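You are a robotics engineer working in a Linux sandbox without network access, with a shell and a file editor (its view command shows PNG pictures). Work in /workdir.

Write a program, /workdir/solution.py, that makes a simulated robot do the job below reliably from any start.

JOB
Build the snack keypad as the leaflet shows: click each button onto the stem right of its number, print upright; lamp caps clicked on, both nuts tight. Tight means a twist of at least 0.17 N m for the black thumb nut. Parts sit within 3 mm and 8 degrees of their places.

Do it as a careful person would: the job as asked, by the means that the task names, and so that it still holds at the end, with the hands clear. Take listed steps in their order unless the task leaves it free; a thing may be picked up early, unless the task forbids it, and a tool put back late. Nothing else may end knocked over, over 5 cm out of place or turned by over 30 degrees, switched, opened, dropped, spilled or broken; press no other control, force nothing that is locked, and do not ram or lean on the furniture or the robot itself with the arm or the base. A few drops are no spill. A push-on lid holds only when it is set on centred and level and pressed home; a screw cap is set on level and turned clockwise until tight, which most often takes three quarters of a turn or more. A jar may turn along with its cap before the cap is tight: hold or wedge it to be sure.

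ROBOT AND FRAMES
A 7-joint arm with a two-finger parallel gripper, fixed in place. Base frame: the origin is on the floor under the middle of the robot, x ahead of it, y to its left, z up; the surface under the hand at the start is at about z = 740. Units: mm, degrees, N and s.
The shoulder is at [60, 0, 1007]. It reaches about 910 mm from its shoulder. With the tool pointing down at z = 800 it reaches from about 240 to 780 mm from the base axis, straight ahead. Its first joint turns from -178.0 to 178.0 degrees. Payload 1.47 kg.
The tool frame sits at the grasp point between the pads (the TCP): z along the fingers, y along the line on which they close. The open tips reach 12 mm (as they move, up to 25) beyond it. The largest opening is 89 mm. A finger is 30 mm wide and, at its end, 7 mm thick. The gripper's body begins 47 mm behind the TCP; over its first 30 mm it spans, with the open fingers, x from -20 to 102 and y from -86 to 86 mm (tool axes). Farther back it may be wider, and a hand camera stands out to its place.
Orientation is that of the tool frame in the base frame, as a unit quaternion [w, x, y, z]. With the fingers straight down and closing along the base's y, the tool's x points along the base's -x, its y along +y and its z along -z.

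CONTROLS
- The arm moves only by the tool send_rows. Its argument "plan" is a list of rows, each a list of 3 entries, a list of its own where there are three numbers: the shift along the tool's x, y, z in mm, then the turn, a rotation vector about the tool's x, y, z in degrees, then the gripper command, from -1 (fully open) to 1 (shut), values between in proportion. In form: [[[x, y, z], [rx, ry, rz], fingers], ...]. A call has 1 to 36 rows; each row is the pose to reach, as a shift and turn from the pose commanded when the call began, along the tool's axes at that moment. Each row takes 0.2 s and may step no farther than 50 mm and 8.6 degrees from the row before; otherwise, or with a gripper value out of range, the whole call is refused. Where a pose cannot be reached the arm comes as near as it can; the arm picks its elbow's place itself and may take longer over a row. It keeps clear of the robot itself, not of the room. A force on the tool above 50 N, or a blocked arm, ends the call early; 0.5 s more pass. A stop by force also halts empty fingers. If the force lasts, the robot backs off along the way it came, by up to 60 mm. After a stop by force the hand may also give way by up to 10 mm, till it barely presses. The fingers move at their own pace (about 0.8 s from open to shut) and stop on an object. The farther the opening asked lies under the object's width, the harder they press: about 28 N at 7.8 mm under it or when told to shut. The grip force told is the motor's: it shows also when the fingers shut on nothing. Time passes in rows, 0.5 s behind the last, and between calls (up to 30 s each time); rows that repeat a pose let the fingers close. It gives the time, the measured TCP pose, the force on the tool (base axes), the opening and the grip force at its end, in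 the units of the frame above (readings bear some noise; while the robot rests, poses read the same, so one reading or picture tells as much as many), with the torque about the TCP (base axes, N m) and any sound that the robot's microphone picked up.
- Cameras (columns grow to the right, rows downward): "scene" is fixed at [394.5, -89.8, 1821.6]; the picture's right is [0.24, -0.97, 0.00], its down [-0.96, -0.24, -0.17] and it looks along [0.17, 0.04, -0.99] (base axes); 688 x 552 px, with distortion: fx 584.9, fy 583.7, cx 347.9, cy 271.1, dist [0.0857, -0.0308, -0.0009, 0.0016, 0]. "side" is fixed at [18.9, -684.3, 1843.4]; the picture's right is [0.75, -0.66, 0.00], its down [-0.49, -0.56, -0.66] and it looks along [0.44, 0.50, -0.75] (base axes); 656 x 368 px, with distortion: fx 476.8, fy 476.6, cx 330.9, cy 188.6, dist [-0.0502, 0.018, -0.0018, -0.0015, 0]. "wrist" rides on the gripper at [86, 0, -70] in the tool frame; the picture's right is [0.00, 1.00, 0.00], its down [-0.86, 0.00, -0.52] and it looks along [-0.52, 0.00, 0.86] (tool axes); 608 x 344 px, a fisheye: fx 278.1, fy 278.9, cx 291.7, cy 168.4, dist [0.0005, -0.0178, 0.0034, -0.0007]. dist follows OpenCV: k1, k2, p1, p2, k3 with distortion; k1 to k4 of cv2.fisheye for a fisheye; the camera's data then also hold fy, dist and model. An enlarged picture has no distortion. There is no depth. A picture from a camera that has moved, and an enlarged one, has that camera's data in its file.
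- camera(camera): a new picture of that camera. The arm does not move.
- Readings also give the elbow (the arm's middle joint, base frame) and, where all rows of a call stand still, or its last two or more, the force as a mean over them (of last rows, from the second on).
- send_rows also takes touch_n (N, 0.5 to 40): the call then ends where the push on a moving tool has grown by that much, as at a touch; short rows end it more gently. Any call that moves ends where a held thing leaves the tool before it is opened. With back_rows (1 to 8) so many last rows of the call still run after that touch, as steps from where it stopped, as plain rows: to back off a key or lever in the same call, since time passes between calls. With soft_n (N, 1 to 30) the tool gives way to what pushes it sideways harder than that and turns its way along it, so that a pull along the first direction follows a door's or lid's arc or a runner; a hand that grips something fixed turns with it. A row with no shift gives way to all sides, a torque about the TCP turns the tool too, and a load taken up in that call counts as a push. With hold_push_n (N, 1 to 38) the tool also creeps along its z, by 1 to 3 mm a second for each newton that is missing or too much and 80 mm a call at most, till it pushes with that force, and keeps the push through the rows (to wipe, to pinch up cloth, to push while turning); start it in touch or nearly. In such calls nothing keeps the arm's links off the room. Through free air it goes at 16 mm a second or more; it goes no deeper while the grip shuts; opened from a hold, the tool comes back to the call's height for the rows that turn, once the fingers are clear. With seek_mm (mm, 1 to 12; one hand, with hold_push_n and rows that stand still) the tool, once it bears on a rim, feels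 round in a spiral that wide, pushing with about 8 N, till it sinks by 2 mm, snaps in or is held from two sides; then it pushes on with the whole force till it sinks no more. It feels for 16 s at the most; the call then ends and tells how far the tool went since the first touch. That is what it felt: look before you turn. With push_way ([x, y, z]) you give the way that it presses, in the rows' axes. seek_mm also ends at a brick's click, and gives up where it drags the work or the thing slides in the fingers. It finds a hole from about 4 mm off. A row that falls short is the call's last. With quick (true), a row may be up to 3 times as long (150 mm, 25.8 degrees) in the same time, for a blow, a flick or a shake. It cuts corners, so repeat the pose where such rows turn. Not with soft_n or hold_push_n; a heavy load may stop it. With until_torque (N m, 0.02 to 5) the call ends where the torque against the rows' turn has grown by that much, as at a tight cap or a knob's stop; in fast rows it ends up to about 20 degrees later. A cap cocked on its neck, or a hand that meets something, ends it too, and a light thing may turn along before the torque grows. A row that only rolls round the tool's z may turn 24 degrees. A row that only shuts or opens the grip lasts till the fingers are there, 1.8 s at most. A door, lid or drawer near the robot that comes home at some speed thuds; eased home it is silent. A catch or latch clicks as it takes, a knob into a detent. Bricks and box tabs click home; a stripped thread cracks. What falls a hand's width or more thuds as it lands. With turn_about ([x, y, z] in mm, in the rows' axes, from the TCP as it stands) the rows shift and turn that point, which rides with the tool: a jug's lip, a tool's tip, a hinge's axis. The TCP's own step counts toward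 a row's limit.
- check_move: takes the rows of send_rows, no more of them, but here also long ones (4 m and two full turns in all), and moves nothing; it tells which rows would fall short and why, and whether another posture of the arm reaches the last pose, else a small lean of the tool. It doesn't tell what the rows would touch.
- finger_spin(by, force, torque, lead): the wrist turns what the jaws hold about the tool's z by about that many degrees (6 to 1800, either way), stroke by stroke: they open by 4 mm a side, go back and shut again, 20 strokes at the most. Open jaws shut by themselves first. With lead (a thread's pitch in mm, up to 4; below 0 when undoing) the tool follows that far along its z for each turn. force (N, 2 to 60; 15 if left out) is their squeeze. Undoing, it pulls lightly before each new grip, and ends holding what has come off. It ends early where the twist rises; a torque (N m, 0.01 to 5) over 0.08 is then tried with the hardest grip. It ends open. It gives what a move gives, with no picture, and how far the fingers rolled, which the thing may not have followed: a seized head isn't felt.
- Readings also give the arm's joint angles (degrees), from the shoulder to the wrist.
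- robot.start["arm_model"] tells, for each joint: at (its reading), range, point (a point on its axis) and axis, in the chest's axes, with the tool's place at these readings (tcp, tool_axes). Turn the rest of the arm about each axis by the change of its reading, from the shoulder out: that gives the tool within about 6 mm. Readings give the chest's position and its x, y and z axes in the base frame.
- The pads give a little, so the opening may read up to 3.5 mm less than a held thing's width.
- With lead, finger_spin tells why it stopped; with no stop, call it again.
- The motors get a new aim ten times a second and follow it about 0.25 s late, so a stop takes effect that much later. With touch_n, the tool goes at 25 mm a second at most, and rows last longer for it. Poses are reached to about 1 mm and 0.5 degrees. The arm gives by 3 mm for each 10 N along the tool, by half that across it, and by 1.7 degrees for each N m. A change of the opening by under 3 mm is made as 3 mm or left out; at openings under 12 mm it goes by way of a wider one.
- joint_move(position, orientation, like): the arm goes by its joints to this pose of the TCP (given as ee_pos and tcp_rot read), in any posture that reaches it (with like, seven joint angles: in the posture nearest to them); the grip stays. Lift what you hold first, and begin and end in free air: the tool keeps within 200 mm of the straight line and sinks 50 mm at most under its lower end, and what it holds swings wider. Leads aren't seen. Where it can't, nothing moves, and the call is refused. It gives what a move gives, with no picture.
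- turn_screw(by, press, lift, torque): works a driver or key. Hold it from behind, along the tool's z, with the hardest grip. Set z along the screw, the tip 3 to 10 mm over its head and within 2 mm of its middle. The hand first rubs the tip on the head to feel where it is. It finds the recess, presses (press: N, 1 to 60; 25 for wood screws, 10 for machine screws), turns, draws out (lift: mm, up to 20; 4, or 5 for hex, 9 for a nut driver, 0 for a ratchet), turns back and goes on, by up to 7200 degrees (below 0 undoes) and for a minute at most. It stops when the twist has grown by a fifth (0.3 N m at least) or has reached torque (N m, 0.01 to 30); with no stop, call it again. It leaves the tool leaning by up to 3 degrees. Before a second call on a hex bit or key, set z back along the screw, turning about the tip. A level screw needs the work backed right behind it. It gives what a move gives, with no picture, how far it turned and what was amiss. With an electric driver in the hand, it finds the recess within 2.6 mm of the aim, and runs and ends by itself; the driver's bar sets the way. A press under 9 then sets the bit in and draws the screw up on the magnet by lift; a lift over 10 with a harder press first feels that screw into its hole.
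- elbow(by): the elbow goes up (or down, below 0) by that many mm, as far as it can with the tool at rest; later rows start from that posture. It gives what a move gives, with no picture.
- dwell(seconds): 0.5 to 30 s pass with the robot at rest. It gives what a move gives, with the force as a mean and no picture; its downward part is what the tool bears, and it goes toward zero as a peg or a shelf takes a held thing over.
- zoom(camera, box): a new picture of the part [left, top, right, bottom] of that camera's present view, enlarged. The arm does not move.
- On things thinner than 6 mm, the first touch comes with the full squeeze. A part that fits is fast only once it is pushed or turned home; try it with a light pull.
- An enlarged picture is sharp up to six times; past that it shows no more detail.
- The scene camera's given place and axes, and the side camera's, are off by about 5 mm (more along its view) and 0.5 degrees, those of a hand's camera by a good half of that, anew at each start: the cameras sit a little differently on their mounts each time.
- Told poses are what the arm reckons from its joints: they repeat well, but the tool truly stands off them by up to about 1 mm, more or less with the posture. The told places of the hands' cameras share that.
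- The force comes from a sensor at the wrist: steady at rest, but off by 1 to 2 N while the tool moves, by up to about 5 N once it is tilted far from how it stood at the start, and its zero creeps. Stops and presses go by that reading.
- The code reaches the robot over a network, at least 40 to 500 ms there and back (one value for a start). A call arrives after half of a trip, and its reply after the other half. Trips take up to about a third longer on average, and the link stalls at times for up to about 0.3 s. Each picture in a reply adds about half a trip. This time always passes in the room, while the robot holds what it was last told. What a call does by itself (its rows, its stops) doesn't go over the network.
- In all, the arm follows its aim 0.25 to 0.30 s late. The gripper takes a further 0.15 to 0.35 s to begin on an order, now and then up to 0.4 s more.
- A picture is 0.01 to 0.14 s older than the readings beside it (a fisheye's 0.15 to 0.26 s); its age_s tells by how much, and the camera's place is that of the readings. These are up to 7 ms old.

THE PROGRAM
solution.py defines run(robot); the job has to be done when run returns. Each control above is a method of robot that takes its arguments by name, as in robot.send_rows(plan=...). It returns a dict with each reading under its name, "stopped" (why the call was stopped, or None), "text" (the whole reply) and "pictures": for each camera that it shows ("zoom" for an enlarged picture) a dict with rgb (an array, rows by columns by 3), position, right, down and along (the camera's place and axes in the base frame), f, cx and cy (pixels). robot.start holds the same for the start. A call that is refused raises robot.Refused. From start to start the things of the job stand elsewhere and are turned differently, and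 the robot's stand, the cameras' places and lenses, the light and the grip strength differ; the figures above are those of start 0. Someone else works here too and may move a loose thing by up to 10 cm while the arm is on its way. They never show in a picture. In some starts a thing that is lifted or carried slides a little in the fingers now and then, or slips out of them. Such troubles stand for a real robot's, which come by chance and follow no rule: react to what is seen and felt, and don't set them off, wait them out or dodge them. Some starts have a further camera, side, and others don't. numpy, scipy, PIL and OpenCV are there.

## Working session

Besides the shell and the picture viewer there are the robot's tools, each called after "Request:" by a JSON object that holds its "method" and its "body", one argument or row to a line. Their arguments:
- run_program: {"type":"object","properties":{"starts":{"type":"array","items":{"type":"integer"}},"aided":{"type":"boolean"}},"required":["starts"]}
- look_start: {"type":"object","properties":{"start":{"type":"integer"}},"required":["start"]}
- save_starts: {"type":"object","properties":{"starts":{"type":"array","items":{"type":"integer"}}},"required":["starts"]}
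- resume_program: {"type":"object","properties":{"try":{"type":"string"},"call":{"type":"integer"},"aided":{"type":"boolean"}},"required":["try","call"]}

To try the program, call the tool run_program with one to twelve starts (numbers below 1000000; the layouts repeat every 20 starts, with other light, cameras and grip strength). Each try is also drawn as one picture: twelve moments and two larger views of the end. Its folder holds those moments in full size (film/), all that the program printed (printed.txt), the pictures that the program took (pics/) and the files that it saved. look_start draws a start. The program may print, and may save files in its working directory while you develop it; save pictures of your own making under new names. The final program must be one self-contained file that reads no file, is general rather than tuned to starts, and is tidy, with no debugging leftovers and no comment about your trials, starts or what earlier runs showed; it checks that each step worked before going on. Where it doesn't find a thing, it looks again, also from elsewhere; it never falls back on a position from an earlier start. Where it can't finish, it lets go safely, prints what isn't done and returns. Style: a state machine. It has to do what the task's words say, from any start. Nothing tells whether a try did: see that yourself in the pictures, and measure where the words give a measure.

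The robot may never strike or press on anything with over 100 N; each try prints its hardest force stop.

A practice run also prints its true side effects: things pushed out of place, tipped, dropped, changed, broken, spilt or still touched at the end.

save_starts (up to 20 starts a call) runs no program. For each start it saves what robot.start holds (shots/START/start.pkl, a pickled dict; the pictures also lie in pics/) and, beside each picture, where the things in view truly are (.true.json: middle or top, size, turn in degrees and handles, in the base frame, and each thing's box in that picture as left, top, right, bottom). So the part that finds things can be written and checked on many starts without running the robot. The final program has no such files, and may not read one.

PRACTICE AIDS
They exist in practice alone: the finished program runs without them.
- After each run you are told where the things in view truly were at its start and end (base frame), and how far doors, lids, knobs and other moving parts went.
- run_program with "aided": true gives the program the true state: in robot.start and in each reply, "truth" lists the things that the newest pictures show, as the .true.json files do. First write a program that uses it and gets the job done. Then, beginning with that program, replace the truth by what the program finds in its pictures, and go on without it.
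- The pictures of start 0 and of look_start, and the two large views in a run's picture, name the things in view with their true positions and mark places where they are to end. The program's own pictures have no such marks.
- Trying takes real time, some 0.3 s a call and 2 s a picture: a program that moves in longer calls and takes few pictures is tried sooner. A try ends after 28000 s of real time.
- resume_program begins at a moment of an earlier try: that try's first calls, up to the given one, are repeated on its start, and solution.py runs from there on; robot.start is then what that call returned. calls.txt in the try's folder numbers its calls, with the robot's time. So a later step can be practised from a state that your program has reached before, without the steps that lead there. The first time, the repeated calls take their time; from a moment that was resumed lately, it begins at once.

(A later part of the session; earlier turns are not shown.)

```bash
cd /workdir && cat src/80_job.py
```

```text
# ---------------------------------------------------------------- the job

ON_FLOOR = (1.5, 1.5, 0.01, 0.01, 0.01, 3)
PART_LOAD = np.array([[0, 0, 0, 14.0]])
LIGHT_PULL = 6.0
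TIGHT, TOP_UP = 0.21, 0.27  # N m: a nut must reach the first; it gets the second if the fingers hold
MOST_TRIES, REFIND_AT = 9, 2


class Job:
    """The state machine: each state does one step, checks it and gives the next state."""

    def __init__(self, robot):
        self.robot, self.arm = robot, Arm(robot)
        self.bench = self.planner = None
        self.calibrated = False
        self.side = 1 if self.arm.pose.at[1] < 0 else -1
        self.part = self.move = self.held = None
        self.fast = False  # whether the part last taken has clicked on or come tight
        self.faults = []
        self.setbacks = self.searches = self.plans = 0

    @property
    def left_to_do(self):
        return STEPS[len(self.bench.fitted):] if self.bench else STEPS

    @property
    def name(self):
        return self.left_to_do[0]

    def run(self):
        state = self.find_board
        while state:
            try:
                state = state()
            except (Setback, self.robot.Refused) as trouble:
                print(f"{self.name}: {trouble}")
                self.setbacks += 1
                state = self.recover if self.setbacks <= MOST_TRIES else self.give_up

    # ---- helpers

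    def park(self):
        """Swings the arm aside, out of the scene camera's way, to the other side each time."""
        self.side = -self.side
        goal = self.arm.joints.aloft(70 * self.side)
        if self.planner:
            self.planner.travel(goal)
        else:
            self.arm.swing(goal, self.arm.joints.posture(goal))

    def table_map(self, camera="scene"):
        self.park()
        views = self.arm.overview() if camera == "scene" else self.arm.sweep()
        return Map(views, (600, 0, TABLE_HEIGHT + 18), 400, 750)

    def go_look(self, point, sight, distance):
        self.planner.travel(self.planner.viewpoint(point, sight, distance))

    def glance(self, point, half=100, lost_colour=None):
        """Notes the loose parts round a point in a wide wrist picture."""
        view, middle = self.arm.look(point, half), (*point[:2], self.bench.height(MAT_TOP + 10))
        view.hide(spheres_at(self.arm.pose, self.arm.load))
        self.bench.note(Map([view], middle, half * 1.3, half * 1.3), lost_colour)

    def take(self, pose, grasp, width, load, deeper=0.0):
        """Goes down from the hover and closes the fingers on a thing."""
        self.fast = False
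        touched = self.arm.line(grasp.shifted(-UP * deeper), step=5, touch_n=4)
        if touched and self.arm.pose.at[2] - grasp.at[2] > 1.5:
            raise Setback("the fingers met something on the way down")
        self.arm.grip(0)
        if abs(self.arm.width - width) > 2:
            raise Setback(f"the fingers closed to {self.arm.width} mm instead of {width} mm")
        self.held = self.arm.pose.inverse() @ pose
        self.held.at[1] = (grasp.inverse() @ pose).at[1]
        self.arm.load = spheres_at(self.held, load)

    @property
    def holding(self):
        return self.held is not None and self.arm.width > 10

    def check_hold(self):
        if not self.holding:
            raise Setback("it slipped out of the fingers")

    def let_go(self, slack):
        """Eases off, opens the fingers a little and rises."""
        self.arm.ease_off()
        self.arm.grip(min(self.arm.width + slack, Arm.WIDEST))
        self.held, self.arm.load = None, np.zeros((0, 4))
        self.arm.lift(HOVER, step=10, rest=3)

    def pull_lightly(self):
        """Lifts the held thing and tells whether it came; one that resists is let go where it is."""
        arm = self.arm
        pull = LIGHT_PULL + max(arm.reading["contact_force"][2], 0)
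        resists = arm.line(arm.pose.shifted(UP * HOVER), step=5, touch_n=pull, soft_n=3)
        self.check_hold()
        if resists:
            self.let_go(RELEASE_SLACK)
        return not resists

    def come_down(self, goal):
        """Goes down to a pose in stages, as each one takes out some of the error of the last."""
        for rise in (7, 3, 0):
            if self.arm.line(goal.shifted(UP * rise), step=5, touch_n=4):
                raise Setback("it met something on the way down")
        self.check_hold()

    def over_release(self):
        """How far the hand is over the pose at which the held thing is home."""
        return self.arm.pose.at[2] - self.move.release.at[2]

    # ---- states: finding the way about

    def find_board(self):
        """Finds the mat and the board: from above, and every third time with the wrist camera."""
        camera = "wrist" if self.setbacks % 3 == REFIND_AT else "scene"
        chart = self.table_map(camera)
        cells = chart.mat_cells()
        if cells is None:
            raise Setback("the mat is not seen")
        self.arm.casts[camera] += chart.balance(cells)
        board = chart.panel("green", BOARD, TABLE_HEIGHT - TABLE_TOP)
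        if board is None:
            raise Setback("the board is not seen")
        self.bench = Bench(board, *chart.rectangle(cells, board.at[2] + MAT_TOP))
        self.planner = Planner(self.arm, self.bench)
        return self.calibrate

    def calibrate(self):
        """Looks at the board from all round, to find its exact place and how the cameras are off."""
        arm, bench, views = self.arm, self.bench, []
        for heading, tilt, aside in ((90, 0, 0), (0, 0, 70), (0, 20, 0), (0, 45, 0), (0, 0, -70), (-90, 0, 0)):
            rot = hand(bench.board.yaw + heading, tilt)
            self.planner.travel(Pose(bench.board.place(EY * aside) - rot @ (Arm.CAMERA_AT + [-75, 0, 195]), rot))
            views.append(arm.look(bench.board.at, 105))
        mount_error, board, miss = calibrate(views, bench.board)
        if miss > 2.5:
            raise Setback("the views of the board do not agree")
        arm.mount_error, arm.scene_error = mount_error, board @ bench.board.inverse()
        bench.board, bench.mat = board, arm.scene_error @ bench.mat
        chart = Map(views, board.at + UP * MAT_TOP, 130, 200)
        arm.casts["wrist"] += chart.balance(chart.covered & ~bench.over_panel(chart))
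        self.calibrated = True
        return self.search

    def refind_board(self):
        """Measures the board again, with what is fitted on it, in case it was moved."""
        bench, shape = self.bench, board_shape(self.bench.fitted)
        chart = self.table_map()
        board = chart.panel("white" if "plate" in bench.fitted else "green", shape, bench.board.at[2]) or bench.board
        self.go_look(board.at, -UP, 230)
        view = self.arm.look(board.at, 125)
        board, match = fit_shape([view], shape, slide_shape(view, shape, board, 8)[0], ON_FLOOR)
        if match > GOOD_MATCH and np.linalg.norm(board.at - bench.board.at) + abs(board.yaw - bench.board.yaw) > 1.5:
            if self.holding and self.move.fits:
                self.move.release = board @ bench.board.inverse() @ self.move.release
            bench.board = board
        return self.next_step

    def next_step(self):
        """Goes on with the held thing, but sets it down for a new grip at every third setback; else with the next."""
        if not self.left_to_do:
            return self.finish
        if self.holding and self.name == "plate":
            return self.lay_plate if self.setbacks % 3 else self.put_back_plate
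        if self.holding:
            return self.align if self.move.fits and self.setbacks % 3 else self.set_down
        return self.find_plate if self.name == "plate" else self.choose_part

    def search(self):
        """Looks over the whole table: from above, and every third time with the wrist camera."""
        self.searches += 1
        if self.searches > MOST_TRIES:
            print(f"{self.name}: it is nowhere to be seen")
            return self.give_up
        bench, colour = self.bench, COLOURS.get(self.name)
        if self.searches % 3:
            chart = self.table_map()
            bench.note_large_things(chart)
            bench.note(chart, colour)
            return self.next_step
        bench.false_spots = []
        for x, y in itertools.product((60, -110, -260), (360, 120, -120, -360)):
            place = bench.mat.place((x, y if x != -110 else -y, 0))
            with contextlib.suppress(Setback):
                self.go_look(place, -UP, 260)
                self.glance(place, 160, colour)
        return self.next_step

    # ---- states: caps, buttons and nuts

    def choose_part(self):
        """What lies on a panel is in the way and comes first; last if it may be just the board's own green."""
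        def order(part):
            known = part.kind is not None and (part.kind is not BUTTON or part.label is not None)
            on_panel = part.pose.at[2] > self.bench.height(0)
            return (on_panel == (part.colour == "green"), not known, part.kind is not None,
                    np.linalg.norm(part.pose.at - self.arm.pose.at))

        self.part = min((part for part in self.bench.parts if part.could_be(self.name)), key=order, default=None)
        if self.part is None:
            return self.search
        return self.plan if self.part.kind else self.examine

    def examine(self):
        """Measures a part from above and from the side, and reads its print."""
        part, bench, arm = self.part, self.bench, self.arm
        self.go_look(part.pose.at, -UP, 175)
        self.glance(part.pose.at, lost_colour=part.colour if part.pose.at[2] > bench.height(0) else None)
        if part not in bench.parts:
            return self.choose_part
        views = [arm.look(part.pose.at, 26)]
        kinds = list(dict.fromkeys(KINDS[name] for name in COLOURS if COLOURS[name] == part.colour))
        guesses = rough_poses(views[0], kinds, part.colour, part.pose.at)
        pose = guesses[0][1]
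        outward = (pose.at - arm.joints.shoulder) * [1, 1, 0]
        open_side = outward if np.linalg.norm(outward) < 600 else -outward
        for side in (pose.axis, -pose.axis) if pose.lean > 45 else (open_side,):
            self.go_look(pose.at, -unit(level(bearing(side)) + UP * 1.1), 160)
            views.append(arm.look(pose.at, 26))
        kind, label, pose, marks = locate(views, guesses, part.colour, bench.floors_near(pose.at, 14))
        if sum(mark > GOOD_MATCH for mark in marks) < 2:
            bench.parts.remove(part)
            if max(marks) < GOOD_MATCH:
                bench.false_spots.append(part.pose.at)
            return self.choose_part
        if bench.floors_near(pose.at, 30)[:2] != bench.floors_near(pose.at, -30)[:2]:
            bench.note_mat_edge(views)
        part.kind, part.label, part.pose = kind, label, pose
        return self.choose_part

    def plan(self):
        """Chooses how to take the part; where there is no room, it deals with a neighbour first."""
        part, bench = self.part, self.bench
        self.plans += 1
        if self.plans > 2 * MOST_TRIES:
            print(f"{self.name}: it could not be brought to its seat")
            return self.give_up
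        self.move = None
        if part.kind is not BUTTON or part.label == self.name:
            bench.drop_panel_spots()
            self.move = self.planner.fitting(part, self.name)
        if self.move:
            return self.pick
        near = bench.parts_near(bench.seat(self.name).at) + bench.parts_near(part.pose.at)
        for bold, self.part in itertools.product((False, True), near):
            if self.part.kind is None:
                return self.examine
            self.move = self.planner.restaging(self.part, bold)
            if self.move:
                return self.pick
        part.kind = part.label = None
        raise Setback("there is no way to take it")

    def pick(self):
        part, arm = self.part, self.arm
        held = self.move.pick.inverse() @ part.pose
        width = grip_width(part.kind, held)
        arm.grip(width + self.move.slack)
        self.planner.travel(self.move.pick.shifted(UP * HOVER))
        self.glance(part.pose.at, 70)
        seen, match = nudged(arm.look(part.pose.at, 26), part.kind, part.pose, part.colour)
        if match < GOOD_MATCH or np.linalg.norm(seen.at - part.pose.at) > 2.8:
            raise Setback("a part is no longer where it was")
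        self.bench.confirm(part)
        part.pose, grasp = seen, seen @ held.inverse()
        if self.bench.space(part).hand_room(grasp, width + self.move.slack) < 0.3:
            return self.choose_part
        self.take(seen, grasp, width, PART_LOAD, deeper=0.8 * (seen.lean > 1))
        self.bench.parts.remove(part)
        if not self.pull_lightly():
            self.move.release = grasp
            return self.verify
        return self.align if self.move.fits else self.set_down

    def set_down(self):
        """Leaves the held part on a free spot."""
        part, arm = self.part, self.arm
        for _ in range(3):
            release = self.planner.setting_down(part, self.held)
            if release is None:
                break
            self.planner.travel(release.shifted(UP * HOVER))
            self.check_hold()
            place = release.place(self.held.at)
            self.glance(place, 70)
            if self.bench.space().hand_room(release, arm.width + PICK_SLACK) > 5:
                if not arm.line(release.shifted(UP * 3), step=5, touch_n=4):
                    arm.line(release.shifted(-UP * 4), step=1.5, touch_n=1.5)
                self.check_hold()
                self.let_go(PICK_SLACK)
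                self.bench.parts.append(Part(part.colour, Pose(place)))
                return self.choose_part
        raise Setback("there is no free spot to set it down")

    def align(self):
        """Measures the held part and its stem or stud in one picture, and works out where the hand must go."""
        arm, bench, part, name = self.arm, self.bench, self.part, self.name
        self.planner.travel(self.move.release.shifted(UP * HOVER))
        self.check_hold()
        view = arm.look(arm.pose.place(self.held.at + UP * 10), 33)
        seen = measure_hold(view, part, arm.pose @ self.held)
        if seen is None:
            return self.set_down
        self.held = arm.pose.inverse() @ seen
        shift = post_shift(view, STUD if name in STUDS else STEM, bench.post(name))
        if (shift is None or np.linalg.norm(shift) > 2.5) and self.setbacks < REFIND_AT:
            raise Setback("its post is not seen in its place")
        if shift is not None:
            bench.board = bench.board.shifted(shift)
        seat = bench.seat(name)
        rot = seat.rot if part.kind is BUTTON else toward(UP, seen.rot)
        self.move.release = Pose(seat.at, rot) @ self.held.inverse()
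        if bench.space(seat=name).hand_room(self.move.release, arm.width + RELEASE_SLACK) < 0.2:
            return self.set_down
        return self.screw if part.kind is NUT else self.click

    def settle_on(self, top, home):
        """Lowers the held thing over posts that reach so far over its seat, and stirs until it is nearly home."""
        self.come_down(self.move.release.shifted(UP * (top + 2)))
        self.arm.line(self.move.release.shifted(-UP * 2), step=2, touch_n=2)
        for rows, stir in ((10, 0), (3, 1), (3, 1.5)):
            if self.over_release() > home:
                self.arm.press(4, rows, stir)
        self.check_hold()
        if self.over_release() > home:
            raise Setback("it did not go down to its seat")

    def click(self):
        self.settle_on(STEM_TOP - SEATED_FOOT, 2.8)
        self.fast = self.arm.press(14) or self.arm.press(20)
        self.let_go(RELEASE_SLACK)
        return self.verify

    def press_on_top(self):
        """Presses a part that is on its stem, but has not clicked, with the shut fingertips."""
        arm, seat = self.arm, self.bench.seat(self.name)
        top = hand_over(seat.at, self.move.release.yaw, 180 - self.move.release.lean, 0, 0)
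        top = top.shifted(seat.place(UP * self.part.kind.half) - top.place([-12 * (top.lean < 176), 0, TIP]))
        arm.grip(0)
        arm.line(top.shifted(UP * 10), step=10, touch_n=4)
        arm.line(top.shifted(-UP * 2), step=2, touch_n=3)
        self.fast = arm.press(20) or arm.press(32)
        arm.lift(HOVER - 10, step=10, rest=3)
        arm.grip(2 * self.part.kind.radius + RELEASE_SLACK)
        return self.verify if self.fast else self.take_off

    def screw(self):
        """Sets the nut on its stud and spins it down until the twist has reached TIGHT."""
        arm = self.arm
        self.settle_on(STUD_TOP - PLATE_TOP, 9.5)
        self.held, arm.load = None, np.zeros((0, 4))
        for _ in range(6):
            if not self.fast and self.over_release() > -2:
                self.fast = "torque asked" in arm.spin(800, TIGHT)
        if self.fast:
            arm.spin(10, TOP_UP)
        arm.lift(HOVER, step=10, rest=3)
        return self.verify

    def verify(self):
        """Checks in a picture that the part sits down on its seat, with its print upright."""
        name, kind, colour, seat = self.name, self.part.kind, self.part.colour, self.bench.seat(self.name)
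        view = self.arm.look(seat.at, 26)
        seen, _ = slide_shape(view, kind.shape, seat, 9, colour, (UP, self.arm.pose.rot[:, 1] / 6), 0.5)
        seen, _ = fit_shape([view], kind.shape, seen, (0.4, 0.4, 2, 1, 1, 0.01), colour)
        if agreement(view, kind, seen, colour) < GOOD_MATCH:
            raise Setback("it is not seen on its seat")
        label, seen = read_print(view, seen, [name], 40) if kind is BUTTON else (None, seen)
        right = abs(seen.at[2] - seat.at[2]) < 3.5 and not (label and abs(wrap(seen.yaw - seat.yaw)) > 8)
        if kind is NUT and not (right and self.fast):
            return self.take_off
        if not self.fast:
            return self.press_on_top if right else self.take_off
        if not right:
            self.faults.append(f"{name} (clicked on, but not straight)")
        return self.step_done

    def take_off(self):
        """Takes a part that is not right off its post again, unless it proves to be fast."""
        arm, kind = self.arm, self.part.kind
        self.take(self.bench.seat(self.name), self.move.release, 2 * kind.radius, PART_LOAD)
        unscrewed = kind is not NUT or any("come off" in arm.spin(-900, 2 * TIGHT) for _ in range(5))
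        if unscrewed and self.pull_lightly():
            return self.set_down
        if kind is NUT:
            self.held = None
            raise Setback("it does not come off its stud")
        self.fast = True
        return self.verify

    def step_done(self):
        self.bench.fitted.append(self.name)
        self.part = None
        self.setbacks = self.searches = self.plans = 0
        return self.next_step

    # ---- states: the plate

    def plate_views(self, plate):
        return [self.arm.look(plate.place((10, y, 0)), 65) for y in (60, -60)]

    def find_plate(self):
        """Measures the plate from two sides, at whatever height it lies; on its seat, the step is done."""
        bench, arm, seat = self.bench, self.arm, self.bench.seat("plate")
        if bench.plate is None:
            return self.search
        last, views = bench.plate, []
        for sight, distance in ((-UP, 260), (unit(last.rot[:, 0] * 0.7 - UP), 250)):
            self.go_look(last.at, sight, distance)
            views.append(arm.look(last.at, 170 if distance > 250 else 135))
        heights = [bench.height(z) for z in (MAT_TOP + 5, RAIL_TOP + PLATE_THICK, PLATE_TOP, PLATE_TOP + 13)]
        guesses = [Map(views[:1], (*last.at[:2], z), 200, 200).panel("white", PLATE, z) for z in heights]
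        plate = measure_plate(views, [last, *filter(None, guesses)])
        if plate is None:
            return self.search
        bench.plate = plate
        corners = sheet(Pose(np.zeros(3)), *PLATE_HALF, 75)
        return self.step_done if abs(plate.place(corners) - seat.place(corners)).max() < 4 else self.lift_plate

    def lift_plate(self):
        bench, arm = self.bench, self.arm
        hold = self.planner.plate_hold(bench.plate)
        arm.grip(2 * HANDLE_HALF[1] + 9)
        self.planner.travel((bench.plate @ hold).shifted(UP * HOVER))
        seen = measure_plate(self.plate_views(bench.plate), [bench.plate])
        if seen is None or np.linalg.norm(seen.at - bench.plate.at) > 5:
            raise Setback("it is no longer where it was")
        outline = sheet(Pose(-UP), *PLATE_HALF, 19).reshape(-1, 3)
        self.take(seen, seen @ hold, 2 * HANDLE_HALF[1], np.column_stack([outline, np.full(len(outline), 2)]))
        self.move = Move(seen @ hold, bench.seat("plate") @ hold, True)
        bench.rails = bench.rails or [prism(seen.at, bench.height(RAIL_TOP), PLATE_HALF, yaw=seen.yaw)]
        bench.plate = None
        arm.lift(HOVER + 20, step=5, touch_n=LIGHT_PULL)
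        self.check_hold()
        return self.lay_plate

    def lay_plate(self):
        """Measures the plate in the fingers, in which it may have swung, and lowers it over buttons and studs."""
        arm, seat = self.arm, self.bench.seat("plate")
        self.planner.travel((seat @ self.held.inverse()).shifted(UP * HOVER))
        self.check_hold()
        plate, grip = arm.pose @ self.held, np.array([*HANDLE, HANDLE_TOP / 2])
        swung = [plate @ Pose(grip, turn(EY * angle)) @ Pose(-grip) for angle in range(-21, 7, 3)]
        seen = measure_plate(self.plate_views(plate), swung)
        if seen is None:
            raise Setback("it is not made out in the fingers")
        self.held = arm.pose.inverse() @ seen
        self.move.release = seat @ self.held.inverse()
        arm.move(self.move.release.shifted(UP * HOVER))
        self.settle_on(STUD_TOP - PLATE_TOP + PLATE_THICK, 2)
        self.let_go(4)
        self.bench.plate = seat
        return self.find_plate

    def put_back_plate(self):
        self.planner.travel(self.move.pick.shifted(UP * HOVER))
        self.arm.line(self.move.pick.shifted(-UP * 3), step=3, touch_n=4)
        self.let_go(6)
        return self.search

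    # ---- states: trouble and the end

    def recover(self):
        """Gets the hand clear and takes the step up again from what is then seen."""
        if not self.calibrated:
            return self.find_board
        if not self.holding:
            self.let_go(6)
            if self.part not in self.bench.parts:
                return self.search
            if self.part.kind is None:
                self.bench.parts.remove(self.part)
            self.part.kind = self.part.label = None
        elif not self.pull_lightly():
            return self.search if self.name == "plate" else self.verify
        return self.refind_board if self.setbacks % 3 == REFIND_AT else self.next_step

    def give_up(self):
        """Lowers what the hand holds until it rests, lets go and says what is left."""
        with contextlib.suppress(Setback, self.robot.Refused):
            if self.holding:
                self.arm.line(self.arm.pose.shifted(UP * (TABLE_HEIGHT - self.arm.pose.at[2])), step=10, touch_n=3)
            self.let_go(8)
        print("Not done:", ", ".join(self.faults + self.left_to_do))
        return None

    def finish(self):
        self.arm.line(self.planner.raised(self.arm.pose, 100))
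        print("Not done: " + ", ".join(self.faults) if self.faults else "The keypad is built.")
        return None


def run(robot):
    Job(robot).run()
```

```bash
cd /workdir && cat src/10_head.py src/20_shapes.py src/25_kit.py src/26_prints.py src/30_view.py | cut -c1-200
```

```text
"""Builds the snack keypad: lamp caps and buttons, then the face plate, then both thumb nuts.

Units are mm, degrees and N. The hand's orientation is written as a heading (the way its camera
side faces) and a tilt about the line on which the fingers close (above 0 lifts the camera side).
"""
import contextlib
import functools
import itertools
from dataclasses import dataclass, field

import cv2
import numpy as np
from scipy import ndimage
from scipy.optimize import least_squares
from scipy.spatial.transform import Rotation

EX, EY, UP = np.eye(3)


# ---------------------------------------------------------------- geometry

def unit(v):
    return v / np.maximum(np.linalg.norm(v, axis=-1, keepdims=True), 1e-9)


def wrap(angle):
    return (angle + 180) % 360 - 180


def turn(vector):
    """The rotation matrix of a rotation vector in degrees."""
    return cv2.Rodrigues(np.radians(np.asarray(vector, float)))[0]


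def turn_vector(rot):
    return Rotation.from_matrix(rot).as_rotvec(degrees=True)


def bearing(v):
    return float(np.degrees(np.arctan2(v[1], v[0])))


def angle_between(a, b):
    return float(np.degrees(np.arccos(np.clip(unit(a) @ unit(b), -1, 1))))


def level(heading):
    return turn(UP * heading) @ EX


def hand(heading, tilt=0.0):
    return turn(UP * heading) @ np.diag([1.0, -1.0, -1.0]) @ turn(EY * tilt)


@dataclass
class Pose:
    at: np.ndarray
    rot: np.ndarray = field(default_factory=lambda: np.eye(3))

    def place(self, points):
        return np.asarray(points, float) @ self.rot.T + self.at

    def local(self, points):
        return (np.asarray(points, float) - self.at) @ self.rot

    def __matmul__(self, other):
        return Pose(self.place(other.at), self.rot @ other.rot)

    def inverse(self):
        return Pose(-self.at @ self.rot, self.rot.T)

    def shifted(self, by):
        return Pose(self.at + by, self.rot)

    @property
    def axis(self):
        return self.rot[:, 2]

    @property
    def lean(self):
        return angle_between(self.axis, UP)

    @property
    def yaw(self):
        return bearing(self.rot[:, 0])


# ---------------------------------------------------------------- shapes

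class Shape:
    """Points on the edges of a solid, each with its tangent and the normals of its two faces."""

    def __init__(self, *edge_lists):
        rows = [np.broadcast_arrays(*[np.atleast_2d(np.asarray(v, float)) for v in edge])
                for edges in edge_lists for edge in edges]
        self.points, self.tangents, self.face_a, self.face_b, crease = map(np.vstack, zip(*rows))
        self.crease = crease[:, 0] > 0

    def edges_seen(self, pose, eye):
        """The edge points that face the eye, the way out across each, and which are outline."""
        sight = pose.local(eye) - self.points
        a, b = (np.sum(face * sight, axis=1) > 0 for face in (self.face_a, self.face_b))
        seen = (a != b) | (a & self.crease)
        across = unit(np.cross(self.tangents[seen], sight[seen]))
        outward = np.sum(across * (self.face_a + self.face_b)[seen], axis=1, keepdims=True) >= 0
        return pose.place(self.points[seen]), np.where(outward, across, -across) @ pose.rot.T, (a != b)[seen]


def lathe(profile, centre=(0, 0, 0), count=60):
    """The edges of a solid of revolution from its (radius, height, is a crease) corners."""
    def spokes(offset):
        angles = (np.arange(count) + offset) * 2 * np.pi / count
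        return np.column_stack([np.cos(angles), np.sin(angles), np.zeros(count)])

    out, before, after = spokes(0), spokes(-0.5), spokes(0.5)
    corners = np.array(profile, float)[:, :2]
    slopes = unit(np.diff(corners, axis=0))
    edges = []
    for k, ((r, z), (dr, dz)) in enumerate(zip(corners, slopes)):
        if k:
            below = slopes[k - 1]
            edges.append((centre + out * r + UP * z, np.cross(UP, out), out * below[1] - UP * below[0],
                          out * dz - UP * dr, profile[k][2]))
        if dz:
            length = np.linalg.norm(corners[k + 1] - corners[k])
            steps = max(1, round(length))
            for s in (np.arange(steps) + 0.5) * length / steps:
                edges.append((centre + out * (r + s * dr) + UP * (z + s * dz), out * dr + UP * dz,
                              before * dz - UP * dr, after * dz - UP * dr, False))
    return edges


def block(low, high, spacing=1.0):
    """The edges of a box."""
    edges = []
    for along in range(3):
        i, j = (along + 1) % 3, (along + 2) % 3
        for si, sj in itertools.product((0, 1), repeat=2):
            run = np.arange(low[along] + spacing / 2, high[along], spacing)
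            points = np.zeros((len(run), 3))
            points[:, along], points[:, i], points[:, j] = run, (low, high)[si][i], (low, high)[sj][j]
            axes = np.eye(3)
            edges.append((points, axes[along], axes[i] * (2 * si - 1), axes[j] * (2 * sj - 1), False))
    return edges


# ---------------------------------------------------------------- the kit
# Places are in the frame of the circuit board's top face: x toward its top row, y to the left.

NUMBERS = [str(n) for n in range(1, 13)]
SEATS = {"red cap": (55, 66), "green cap": (55, 36), "C": (55, -57),
         **{name: (20 - 36 * (k // 4), 57 - 38 * (k % 4)) for k, name in enumerate(NUMBERS)}}
STUDS = {"left nut": (-8, 101), "right nut": (-8, -101)}
BASE_TOP, STEM_TOP, WALL_TOP, STUD_TOP = 3.0, 10.0, 8.0, 24.0
SEATED_FOOT, PLATE_TOP = 2.7, 10.5
STEPS = [*SEATS, "plate", *STUDS]


def stem_edges(x=0.0, y=0.0, count=32):
    """A stem on its square base."""
    profile = [(0, BASE_TOP, 0), (3.2, BASE_TOP, 0), (3.2, 8.8, 1), (2, STEM_TOP, 1), (0, STEM_TOP, 0)]
    return block((x - 6, y - 6, 0), (x + 6, y + 6, BASE_TOP)) + lathe(profile, (x, y, 0), count)


STEM = Shape(stem_edges())
STUD = Shape(lathe([(3, PLATE_TOP + 1, 0), (3, 22.4, 0), (2, STUD_TOP, 1), (0, STUD_TOP, 0)], count=32))


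@dataclass(eq=False)
class Kind:
    """A round part. Its frame lies at its middle, z toward its top and x toward the top of its print."""
    name: str
    radius: float
    half: float      # half its height
    straight: float  # its side is straight up to here
    lifts: tuple     # how far over its foot the fingertips may end when it is fitted
    shape: Shape

    def height(self, axis):
        """How far it reaches over and under its middle when its axis points some way."""
        return self.half * abs(axis[2]) + self.radius * np.hypot(*axis[:2])


BUTTON = Kind("button", 11, 9.5, 8, (8,),
              Shape(lathe([(0, -9.5, 0), (4.8, -9.5, 1), (11, -9.5, 1), (11, 8, 1), (9.45, 9.7, 1), (0, 9.7, 0)])))
CAP = Kind("cap", 7.5, 9.75, 5.25, (5.5, 7.5),
           Shape(lathe([(0, -9.75, 0), (4.8, -9.75, 1), (7, -9.75, 1), (7.5, -9.25, 0), (7.5, 5.25, 0), (6, 8.25, 0),
                        (3, 9.75, 0), (0, 9.75, 0)], count=48)))
NUT = Kind("nut", 11.8, 8.6, 8, (4,),
           Shape(lathe([(0, -8.5, 0), (4.4, -8.5, 1), (11.8, -8.5, 1), (11.8, 8.2, 1), (10.4, 9, 0), (0, 9, 0)])))

COLOURS = {"red cap": "red", "green cap": "green", "C": "red", "left nut": "black", "right nut": "black",
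           **{name: ("blue", "white", "yellow")[k // 4] for k, name in enumerate(NUMBERS)}}
KINDS = {name: CAP if "cap" in name else NUT if "nut" in name else BUTTON for name in COLOURS}


def board_shape(fitted=()):
    """The stems of the board, and the tops of the parts that already cover some of them."""
    def top_edges(kind, x, y):
        side, top = SEATED_FOOT + kind.half + kind.straight, SEATED_FOOT + 2 * kind.half
        profile = [(kind.radius, side - 4, 0), (kind.radius, side, 0), (kind.radius - top + side, top, 1), (0, top, 0)]
        return lathe(profile, (x, y, 0), 32)

    return Shape(*[top_edges(KINDS[name], *seat) if name in fitted else stem_edges(*seat, count=16)
                   for name, seat in SEATS.items()])


BOARD = board_shape()

# The plate's frame is the board's, raised to the plate's top face.
PLATE_HALF, PLATE_THICK = (75, 115), 3.0
HANDLE, HANDLE_HALF, HANDLE_TOP = (55, -8), (9, 26), 17.0
RAIL_TOP, MAT_TOP, TABLE_TOP = -10.0, -24.0, -32.0
TABLE_HEIGHT = 740.0
MAT_TONES = (-0.3, 0.02)


def hole_edges(x, y, radius):
    return lathe([(radius + 1, -PLATE_THICK, 0), (radius, -PLATE_THICK, 0), (radius, 0, 0), (radius + 1, 0, 0)],
                 (x, y, 0), count=round(3 * radius))


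PLATE = Shape(block((-PLATE_HALF[0], -PLATE_HALF[1], -PLATE_THICK), (*PLATE_HALF, 0), spacing=3),
              *[hole_edges(*seat, KINDS[name].radius + 1) for name, seat in SEATS.items()],
              *[hole_edges(*stud, 4) for stud in STUDS.values()])


# The outlines of the prints, as right,up corners in tenths of a mm; a slash starts a new loop.
PRINTS = {
    "1": "-8,47 -29,33 -30,18 -27,18 -11,28 -8,28 -8,-31 -10,-33 -30,-33 -31,-45 -23,-47 32,-47 33,-45 32,-33 "
         "14,-33 12,-31 12,46 9,47",
    "2": "-19,44 -30,34 -33,25 -32,21 -16,20 -10,30 1,32 8,28 10,18 5,9 -29,-24 -34,-34 -34,-46 30,-46 30,-32 "
         "-11,-31 -8,-26 17,-5 25,6 29,19 26,34 20,42 11,46 -7,47",
    "3": "-8,47 -18,44 -25,39 -32,29 -33,22 -31,20 -16,20 -10,29 -4,32 3,31 8,27 10,21 9,14 3,9 -10,8 -12,-4 "
         "-10,-7 2,-8 8,-11 12,-17 11,-25 6,-31 -2,-32 -11,-29 -17,-19 -33,-20 -35,-24 -30,-35 -22,-43 -9,-47 "
         "7,-47 22,-41 31,-29 32,-18 29,-9 23,-3 14,1 26,11 29,19 29,27 25,37 18,43 5,47",
    "4": "5,25 5,-12 -19,-13 -18,-8 / 21,48 4,47 1,46 -37,-14 -37,-24 -35,-27 4,-27 5,-45 7,-47 23,-47 24,-28 "
         "35,-27 37,-24 36,-14 25,-13 24,-11 24,46",
    "5": "-28,45 -31,-4 -17,-5 -8,1 1,2 7,-1 11,-5 13,-18 10,-27 2,-33 -9,-32 -19,-22 -33,-24 -32,-30 -25,-39 "
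         "-16,-44 0,-46 13,-43 21,-38 28,-28 30,-18 29,-3 21,9 12,14 -1,15 -14,10 -14,30 -11,34 23,34 24,36 24,45",
    "6": "27,-27 27,-44 43,-44 43,-27 / -22,1 -15,0 -11,-2 -7,-7 -5,-14 -8,-27 -12,-31 -17,-33 -27,-30 -31,-26 "
         "-33,-18 -31,-5 / -22,46 -35,41 -45,30 -50,15 -51,-7 -48,-25 -42,-36 -31,-44 -17,-46 -4,-43 5,-36 10,-27 "
         "11,-15 8,1 3,7 -4,11 -20,12 -34,5 -33,19 -26,31 -15,33 -6,24 8,27 5,36 -1,42 -9,45",
    "7": "29,45 -32,45 -32,34 -30,33 10,33 13,31 -4,4 -12,-12 -18,-32 -18,-46 -1,-45 1,-28 7,-8 30,33",
    "8": "-8,-5 5,-5 12,-12 12,-26 6,-34 -7,-35 -14,-29 -16,-22 -15,-13 / -6,34 4,34 10,28 10,15 4,8 -6,7 -13,14 "
         "-14,27 -11,32 / -11,45 -23,40 -31,29 -31,20 -30,13 -25,7 -17,1 -26,-4 -30,-9 -33,-17 -32,-28 -27,-38 "
         "-18,-44 -5,-46 12,-45 24,-38 30,-27 30,-18 28,-9 23,-3 14,1 26,13 28,20 27,30 23,37 15,43 2,46",
    "9": "27,-27 26,-44 43,-45 43,-27 / -24,33 -18,33 -13,30 -7,19 -9,6 -18,-1 -25,0 -30,2 -35,11 -33,26 -30,30 / "
         "-24,46 -38,43 -47,35 -52,21 -51,7 -45,-5 -34,-12 -19,-12 -7,-5 -6,-11 -8,-22 -11,-28 -19,-33 -29,-32 "
         "-36,-25 -48,-26 -50,-28 -45,-37 -39,-43 -28,-46 -19,-46 -6,-42 5,-30 10,-14 11,11 7,28 2,37 -7,44",
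    "10": "29,29 35,28 39,24 42,7 40,-19 36,-25 31,-27 24,-26 21,-23 18,-5 20,22 24,27 / -24,38 -37,38 -55,26 "
          "-54,17 -40,26 -37,24 -36,-12 -37,-26 -55,-28 -55,-37 -7,-37 -5,-36 -6,-28 -20,-28 -23,-26 / 27,39 15,36 "
          "8,26 5,13 4,-7 7,-22 13,-32 21,-37 34,-38 43,-35 51,-26 55,-12 55,9 53,22 48,32 40,38",
    "11": "26,38 7,25 8,17 22,25 26,24 26,-25 23,-28 7,-28 7,-37 56,-37 56,-28 42,-28 39,-25 39,37 / -37,38 -54,27 "
          "-55,18 -52,17 -40,25 -37,24 -36,-25 -39,-28 -55,-28 -55,-36 -54,-37 -6,-37 -6,-28 -20,-28 -23,-25 -23,37",
    "12": "-37,36 -55,23 -54,16 -40,24 -37,23 -37,-27 -39,-29 -55,-30 -55,-37 -53,-39 -7,-39 -5,-34 -6,-30 -20,-29 "
          "-23,-27 -23,35 / 16,35 8,28 5,18 17,17 22,25 32,27 39,23 41,15 35,4 7,-22 4,-29 4,-38 55,-38 54,-28 "
          "24,-28 21,-26 23,-22 50,4 54,13 52,27 47,33 38,37 27,37",
    "C": "-14,46 -31,37 -40,24 -44,4 -41,-20 -34,-33 -19,-44 -4,-47 19,-45 35,-35 41,-26 42,-20 26,-15 20,-24 "
         "12,-30 1,-32 -11,-29 -19,-22 -23,-12 -24,2 -23,14 -15,27 -3,32 6,32 15,29 25,17 39,20 41,24 34,36 22,44 "
         "8,47",
}


# ---------------------------------------------------------------- pictures

def ramp(value, low, high):
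    return np.clip((value - low) / (high - low), 0, 1)


def tones_of(rgb):
    """Log brightness, red against blue, and green against both."""
    r, g, b = np.moveaxis(np.log(rgb.astype(np.float32) + 5), -1, 0)
    return np.dstack([(r + 2 * g + b) / 4, r - b, g - (r + b) / 2])


def colour_share(tones, colour):
    """How much each pixel looks like a colour of the kit, from 0 to 1, in balanced tones."""
    light, warm, green = np.moveaxis(tones, -1, 0)
    plain = ramp(abs(green), 0.25, 0.12)
    if colour == "red":
        return ramp(green, -0.08, -0.3) * ramp(warm, 0.1, 0.4)
    if colour == "green":
        return ramp(green, 0.13, 0.35) * ramp(warm, 0.9, 0.6)
    if colour == "yellow":
        return ramp(green, 0.15, 0.35) * ramp(warm, 0.6, 1.0)
    if colour == "blue":
        return ramp(warm, -0.45, -0.75)
    grey = ramp(warm, -0.22, -0.08) * ramp(warm, 0.52, 0.36)
    if colour == "white":
        return plain * grey * ramp(light, -0.4, -0.15)
    return plain * ramp(light - 0.35 * grey, -0.55, -0.85) * ramp(warm, -0.75, -0.55)


class View:
    """An enlarged picture, which is that of a pinhole camera."""

    def __init__(self, picture, cast=(0, 0)):
        self.camera = Pose(np.array(picture["position"], float),
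                           np.column_stack([picture["right"], picture["down"], picture["along"]]))
        self.focal, self.middle = picture["f"], np.array([picture["cx"], picture["cy"]])
        self.rgb = picture["rgb"]
        self.tones = tones_of(cv2.GaussianBlur(self.rgb.astype(np.float32), (0, 0), 0.8))
        self.exposure = float(np.percentile(self.tones[::4, ::4, 0], 60))
        self.tones -= np.float32([self.exposure, *cast])
        self.hidden = np.zeros(self.rgb.shape[:2], np.uint8)

    def hide(self, spheres):
        """Marks what the robot's own body covers."""
        for *middle, radius in spheres:
            if self.camera.local(middle)[2] > radius + 10:
                size = (radius + 4) / self.pixel_size(middle)
                cv2.circle(self.hidden, np.round(self.project(middle)).astype(int), int(size), 1, -1)

    def project(self, points):
        local = self.camera.local(points)
        return local[..., :2] / np.maximum(local[..., 2:], 1) * self.focal + self.middle

    def shows(self, points, margin=0):
        pixels = self.project(points)
        return np.all((pixels >= margin) & (pixels <= np.array(self.rgb.shape[1::-1]) - 1 - margin), axis=-1)

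    def shows_past_hand(self, points):
        return self.shows(points, 2) & (self.sample(np.array(points, ndmin=3), self.hidden).squeeze() == 0)

    def sample(self, points, image=None):
        """The tones (or another image of this view) at a two-dimensional array of points."""
        pixels = self.project(points).astype(np.float32)
        return cv2.remap(self.tones if image is None else image, pixels[..., 0], pixels[..., 1],
                         cv2.INTER_LINEAR, borderMode=cv2.BORDER_REPLICATE)

    def pixel_size(self, point):
        return self.camera.local(point)[2] / self.focal

    def at_height(self, points, z):
        """Where the lines of sight through points pass a height."""
        sight = points - self.camera.at
        return self.camera.at + sight * (z - self.camera.at[2]) / sight[..., 2:]


def sheet(pose, half_x, half_y, step):
    """A grid of points in the x-y plane of a pose; rows run along its x, columns along its y."""
    x, y = np.meshgrid(*[np.arange(-round(h / step), round(h / step) + 1) * step for h in (half_x, half_y)],
                       indexing="ij")
    return pose.place(np.dstack([x, y, np.zeros_like(x)]))


def contrast(view, points, step, outline, colour):
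    """The change of tone over a step to both sides of each point; a colour's end counts most."""
    inner, outer = view.sample(points - step), view.sample(points + step)
    change = np.linalg.norm((outer - inner) * np.float32([1, 1, 1.5]), axis=-1)
    if colour is None:
        return change
    ends = np.maximum(colour_share(inner, colour) - colour_share(outer, colour), 0)
    return np.minimum(change, 0.3) + 0.6 * ends * outline


def slide_shape(view, shape, guess, reach, colour=None, ways=(EX, EY), step=1.0):
    """Tries a shape on a grid of shifts and gives the pose whose edges fit best, and how well."""
    points, across, outline = shape.edges_seen(guess, view.camera.at)
    keep = np.flatnonzero(outline | (colour is None))
    keep = keep[::1 + len(keep) // 400]
    grid = np.arange(-reach, reach + step / 2, step)
    shifts = np.array(list(itertools.product(grid, grid))) @ np.array(ways)
    tried = points[keep] + shifts[:, None]
    marks = np.minimum(contrast(view, tried, across[keep] * step, outline[keep], colour), 0.8)
    marks = np.mean(marks * view.shows(tried), axis=1)
    return guess.shifted(shifts[marks.argmax()]), float(marks.max())


def find_edges(view, points, across, outline, reach, colour):
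    """How far across each point the picture's edge lies, and how clear it is from 0 to 1."""
    offsets = np.linspace(-2.5, 2.5, 21) * reach
    step = across[:, None] * max(reach / 4, 1.2 * view.pixel_size(points.mean(axis=0)))
    strength = contrast(view, points[:, None] + across[:, None] * offsets[:, None], step,
                        outline[:, None], colour if reach > 0.3 else None)
    weight = strength ** 3 * np.exp(-0.5 * (offsets / reach) ** 2) + 1e-9
    peak = weight.max(axis=1) ** (1 / 3)
    return weight @ offsets / weight.sum(axis=1), peak ** 2 / (peak ** 2 + 0.12 ** 2)


def fit_shape(views, shape, guess, spread, colour=None, reaches=(1.5, 1, 0.6, 0.4, 0.25, 0.2)):
    """Moves a shape until its edges lie on those of the pictures; gives the pose and a score to 1.

    spread is how far the guess may be off: three shifts and three turns in the base's axes.
    """
    pose, moved = guess, np.zeros(6)
    prior = np.diag(1 / np.square(np.r_[spread[:3], np.radians(spread[3:])]))
    score = 0.0
    for reach in np.repeat(reaches, 2):
        normal, pull, marks = prior.copy(), -prior @ moved, []
        for view in views:
            points, across, outline = shape.edges_seen(pose, view.camera.at)
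            free = view.shows(points, 2) if colour else view.shows_past_hand(points)
            if free.sum() < 8:
                continue
            points, across, outline = points[free], across[free], outline[free]
            offset, clear = find_edges(view, points, across, outline, reach, colour)
            blur = max(reach, view.pixel_size(pose.at))
            weight = clear / (1 + (offset / blur) ** 2) / (3 * blur) ** 2
            slopes = np.hstack([across, np.cross(points - pose.at, across)])
            normal += slopes.T @ (slopes * weight[:, None])
            pull += slopes.T @ (weight * offset)
            marks.append(np.mean(clear * np.exp(-(offset / blur) ** 2)))
        step = np.linalg.solve(normal, pull)
        moved += step
        pose = Pose(pose.at + step[:3], turn(np.degrees(step[3:])) @ pose.rot)
        score = float(np.mean(marks)) if marks else 0.0
    return pose, score
```

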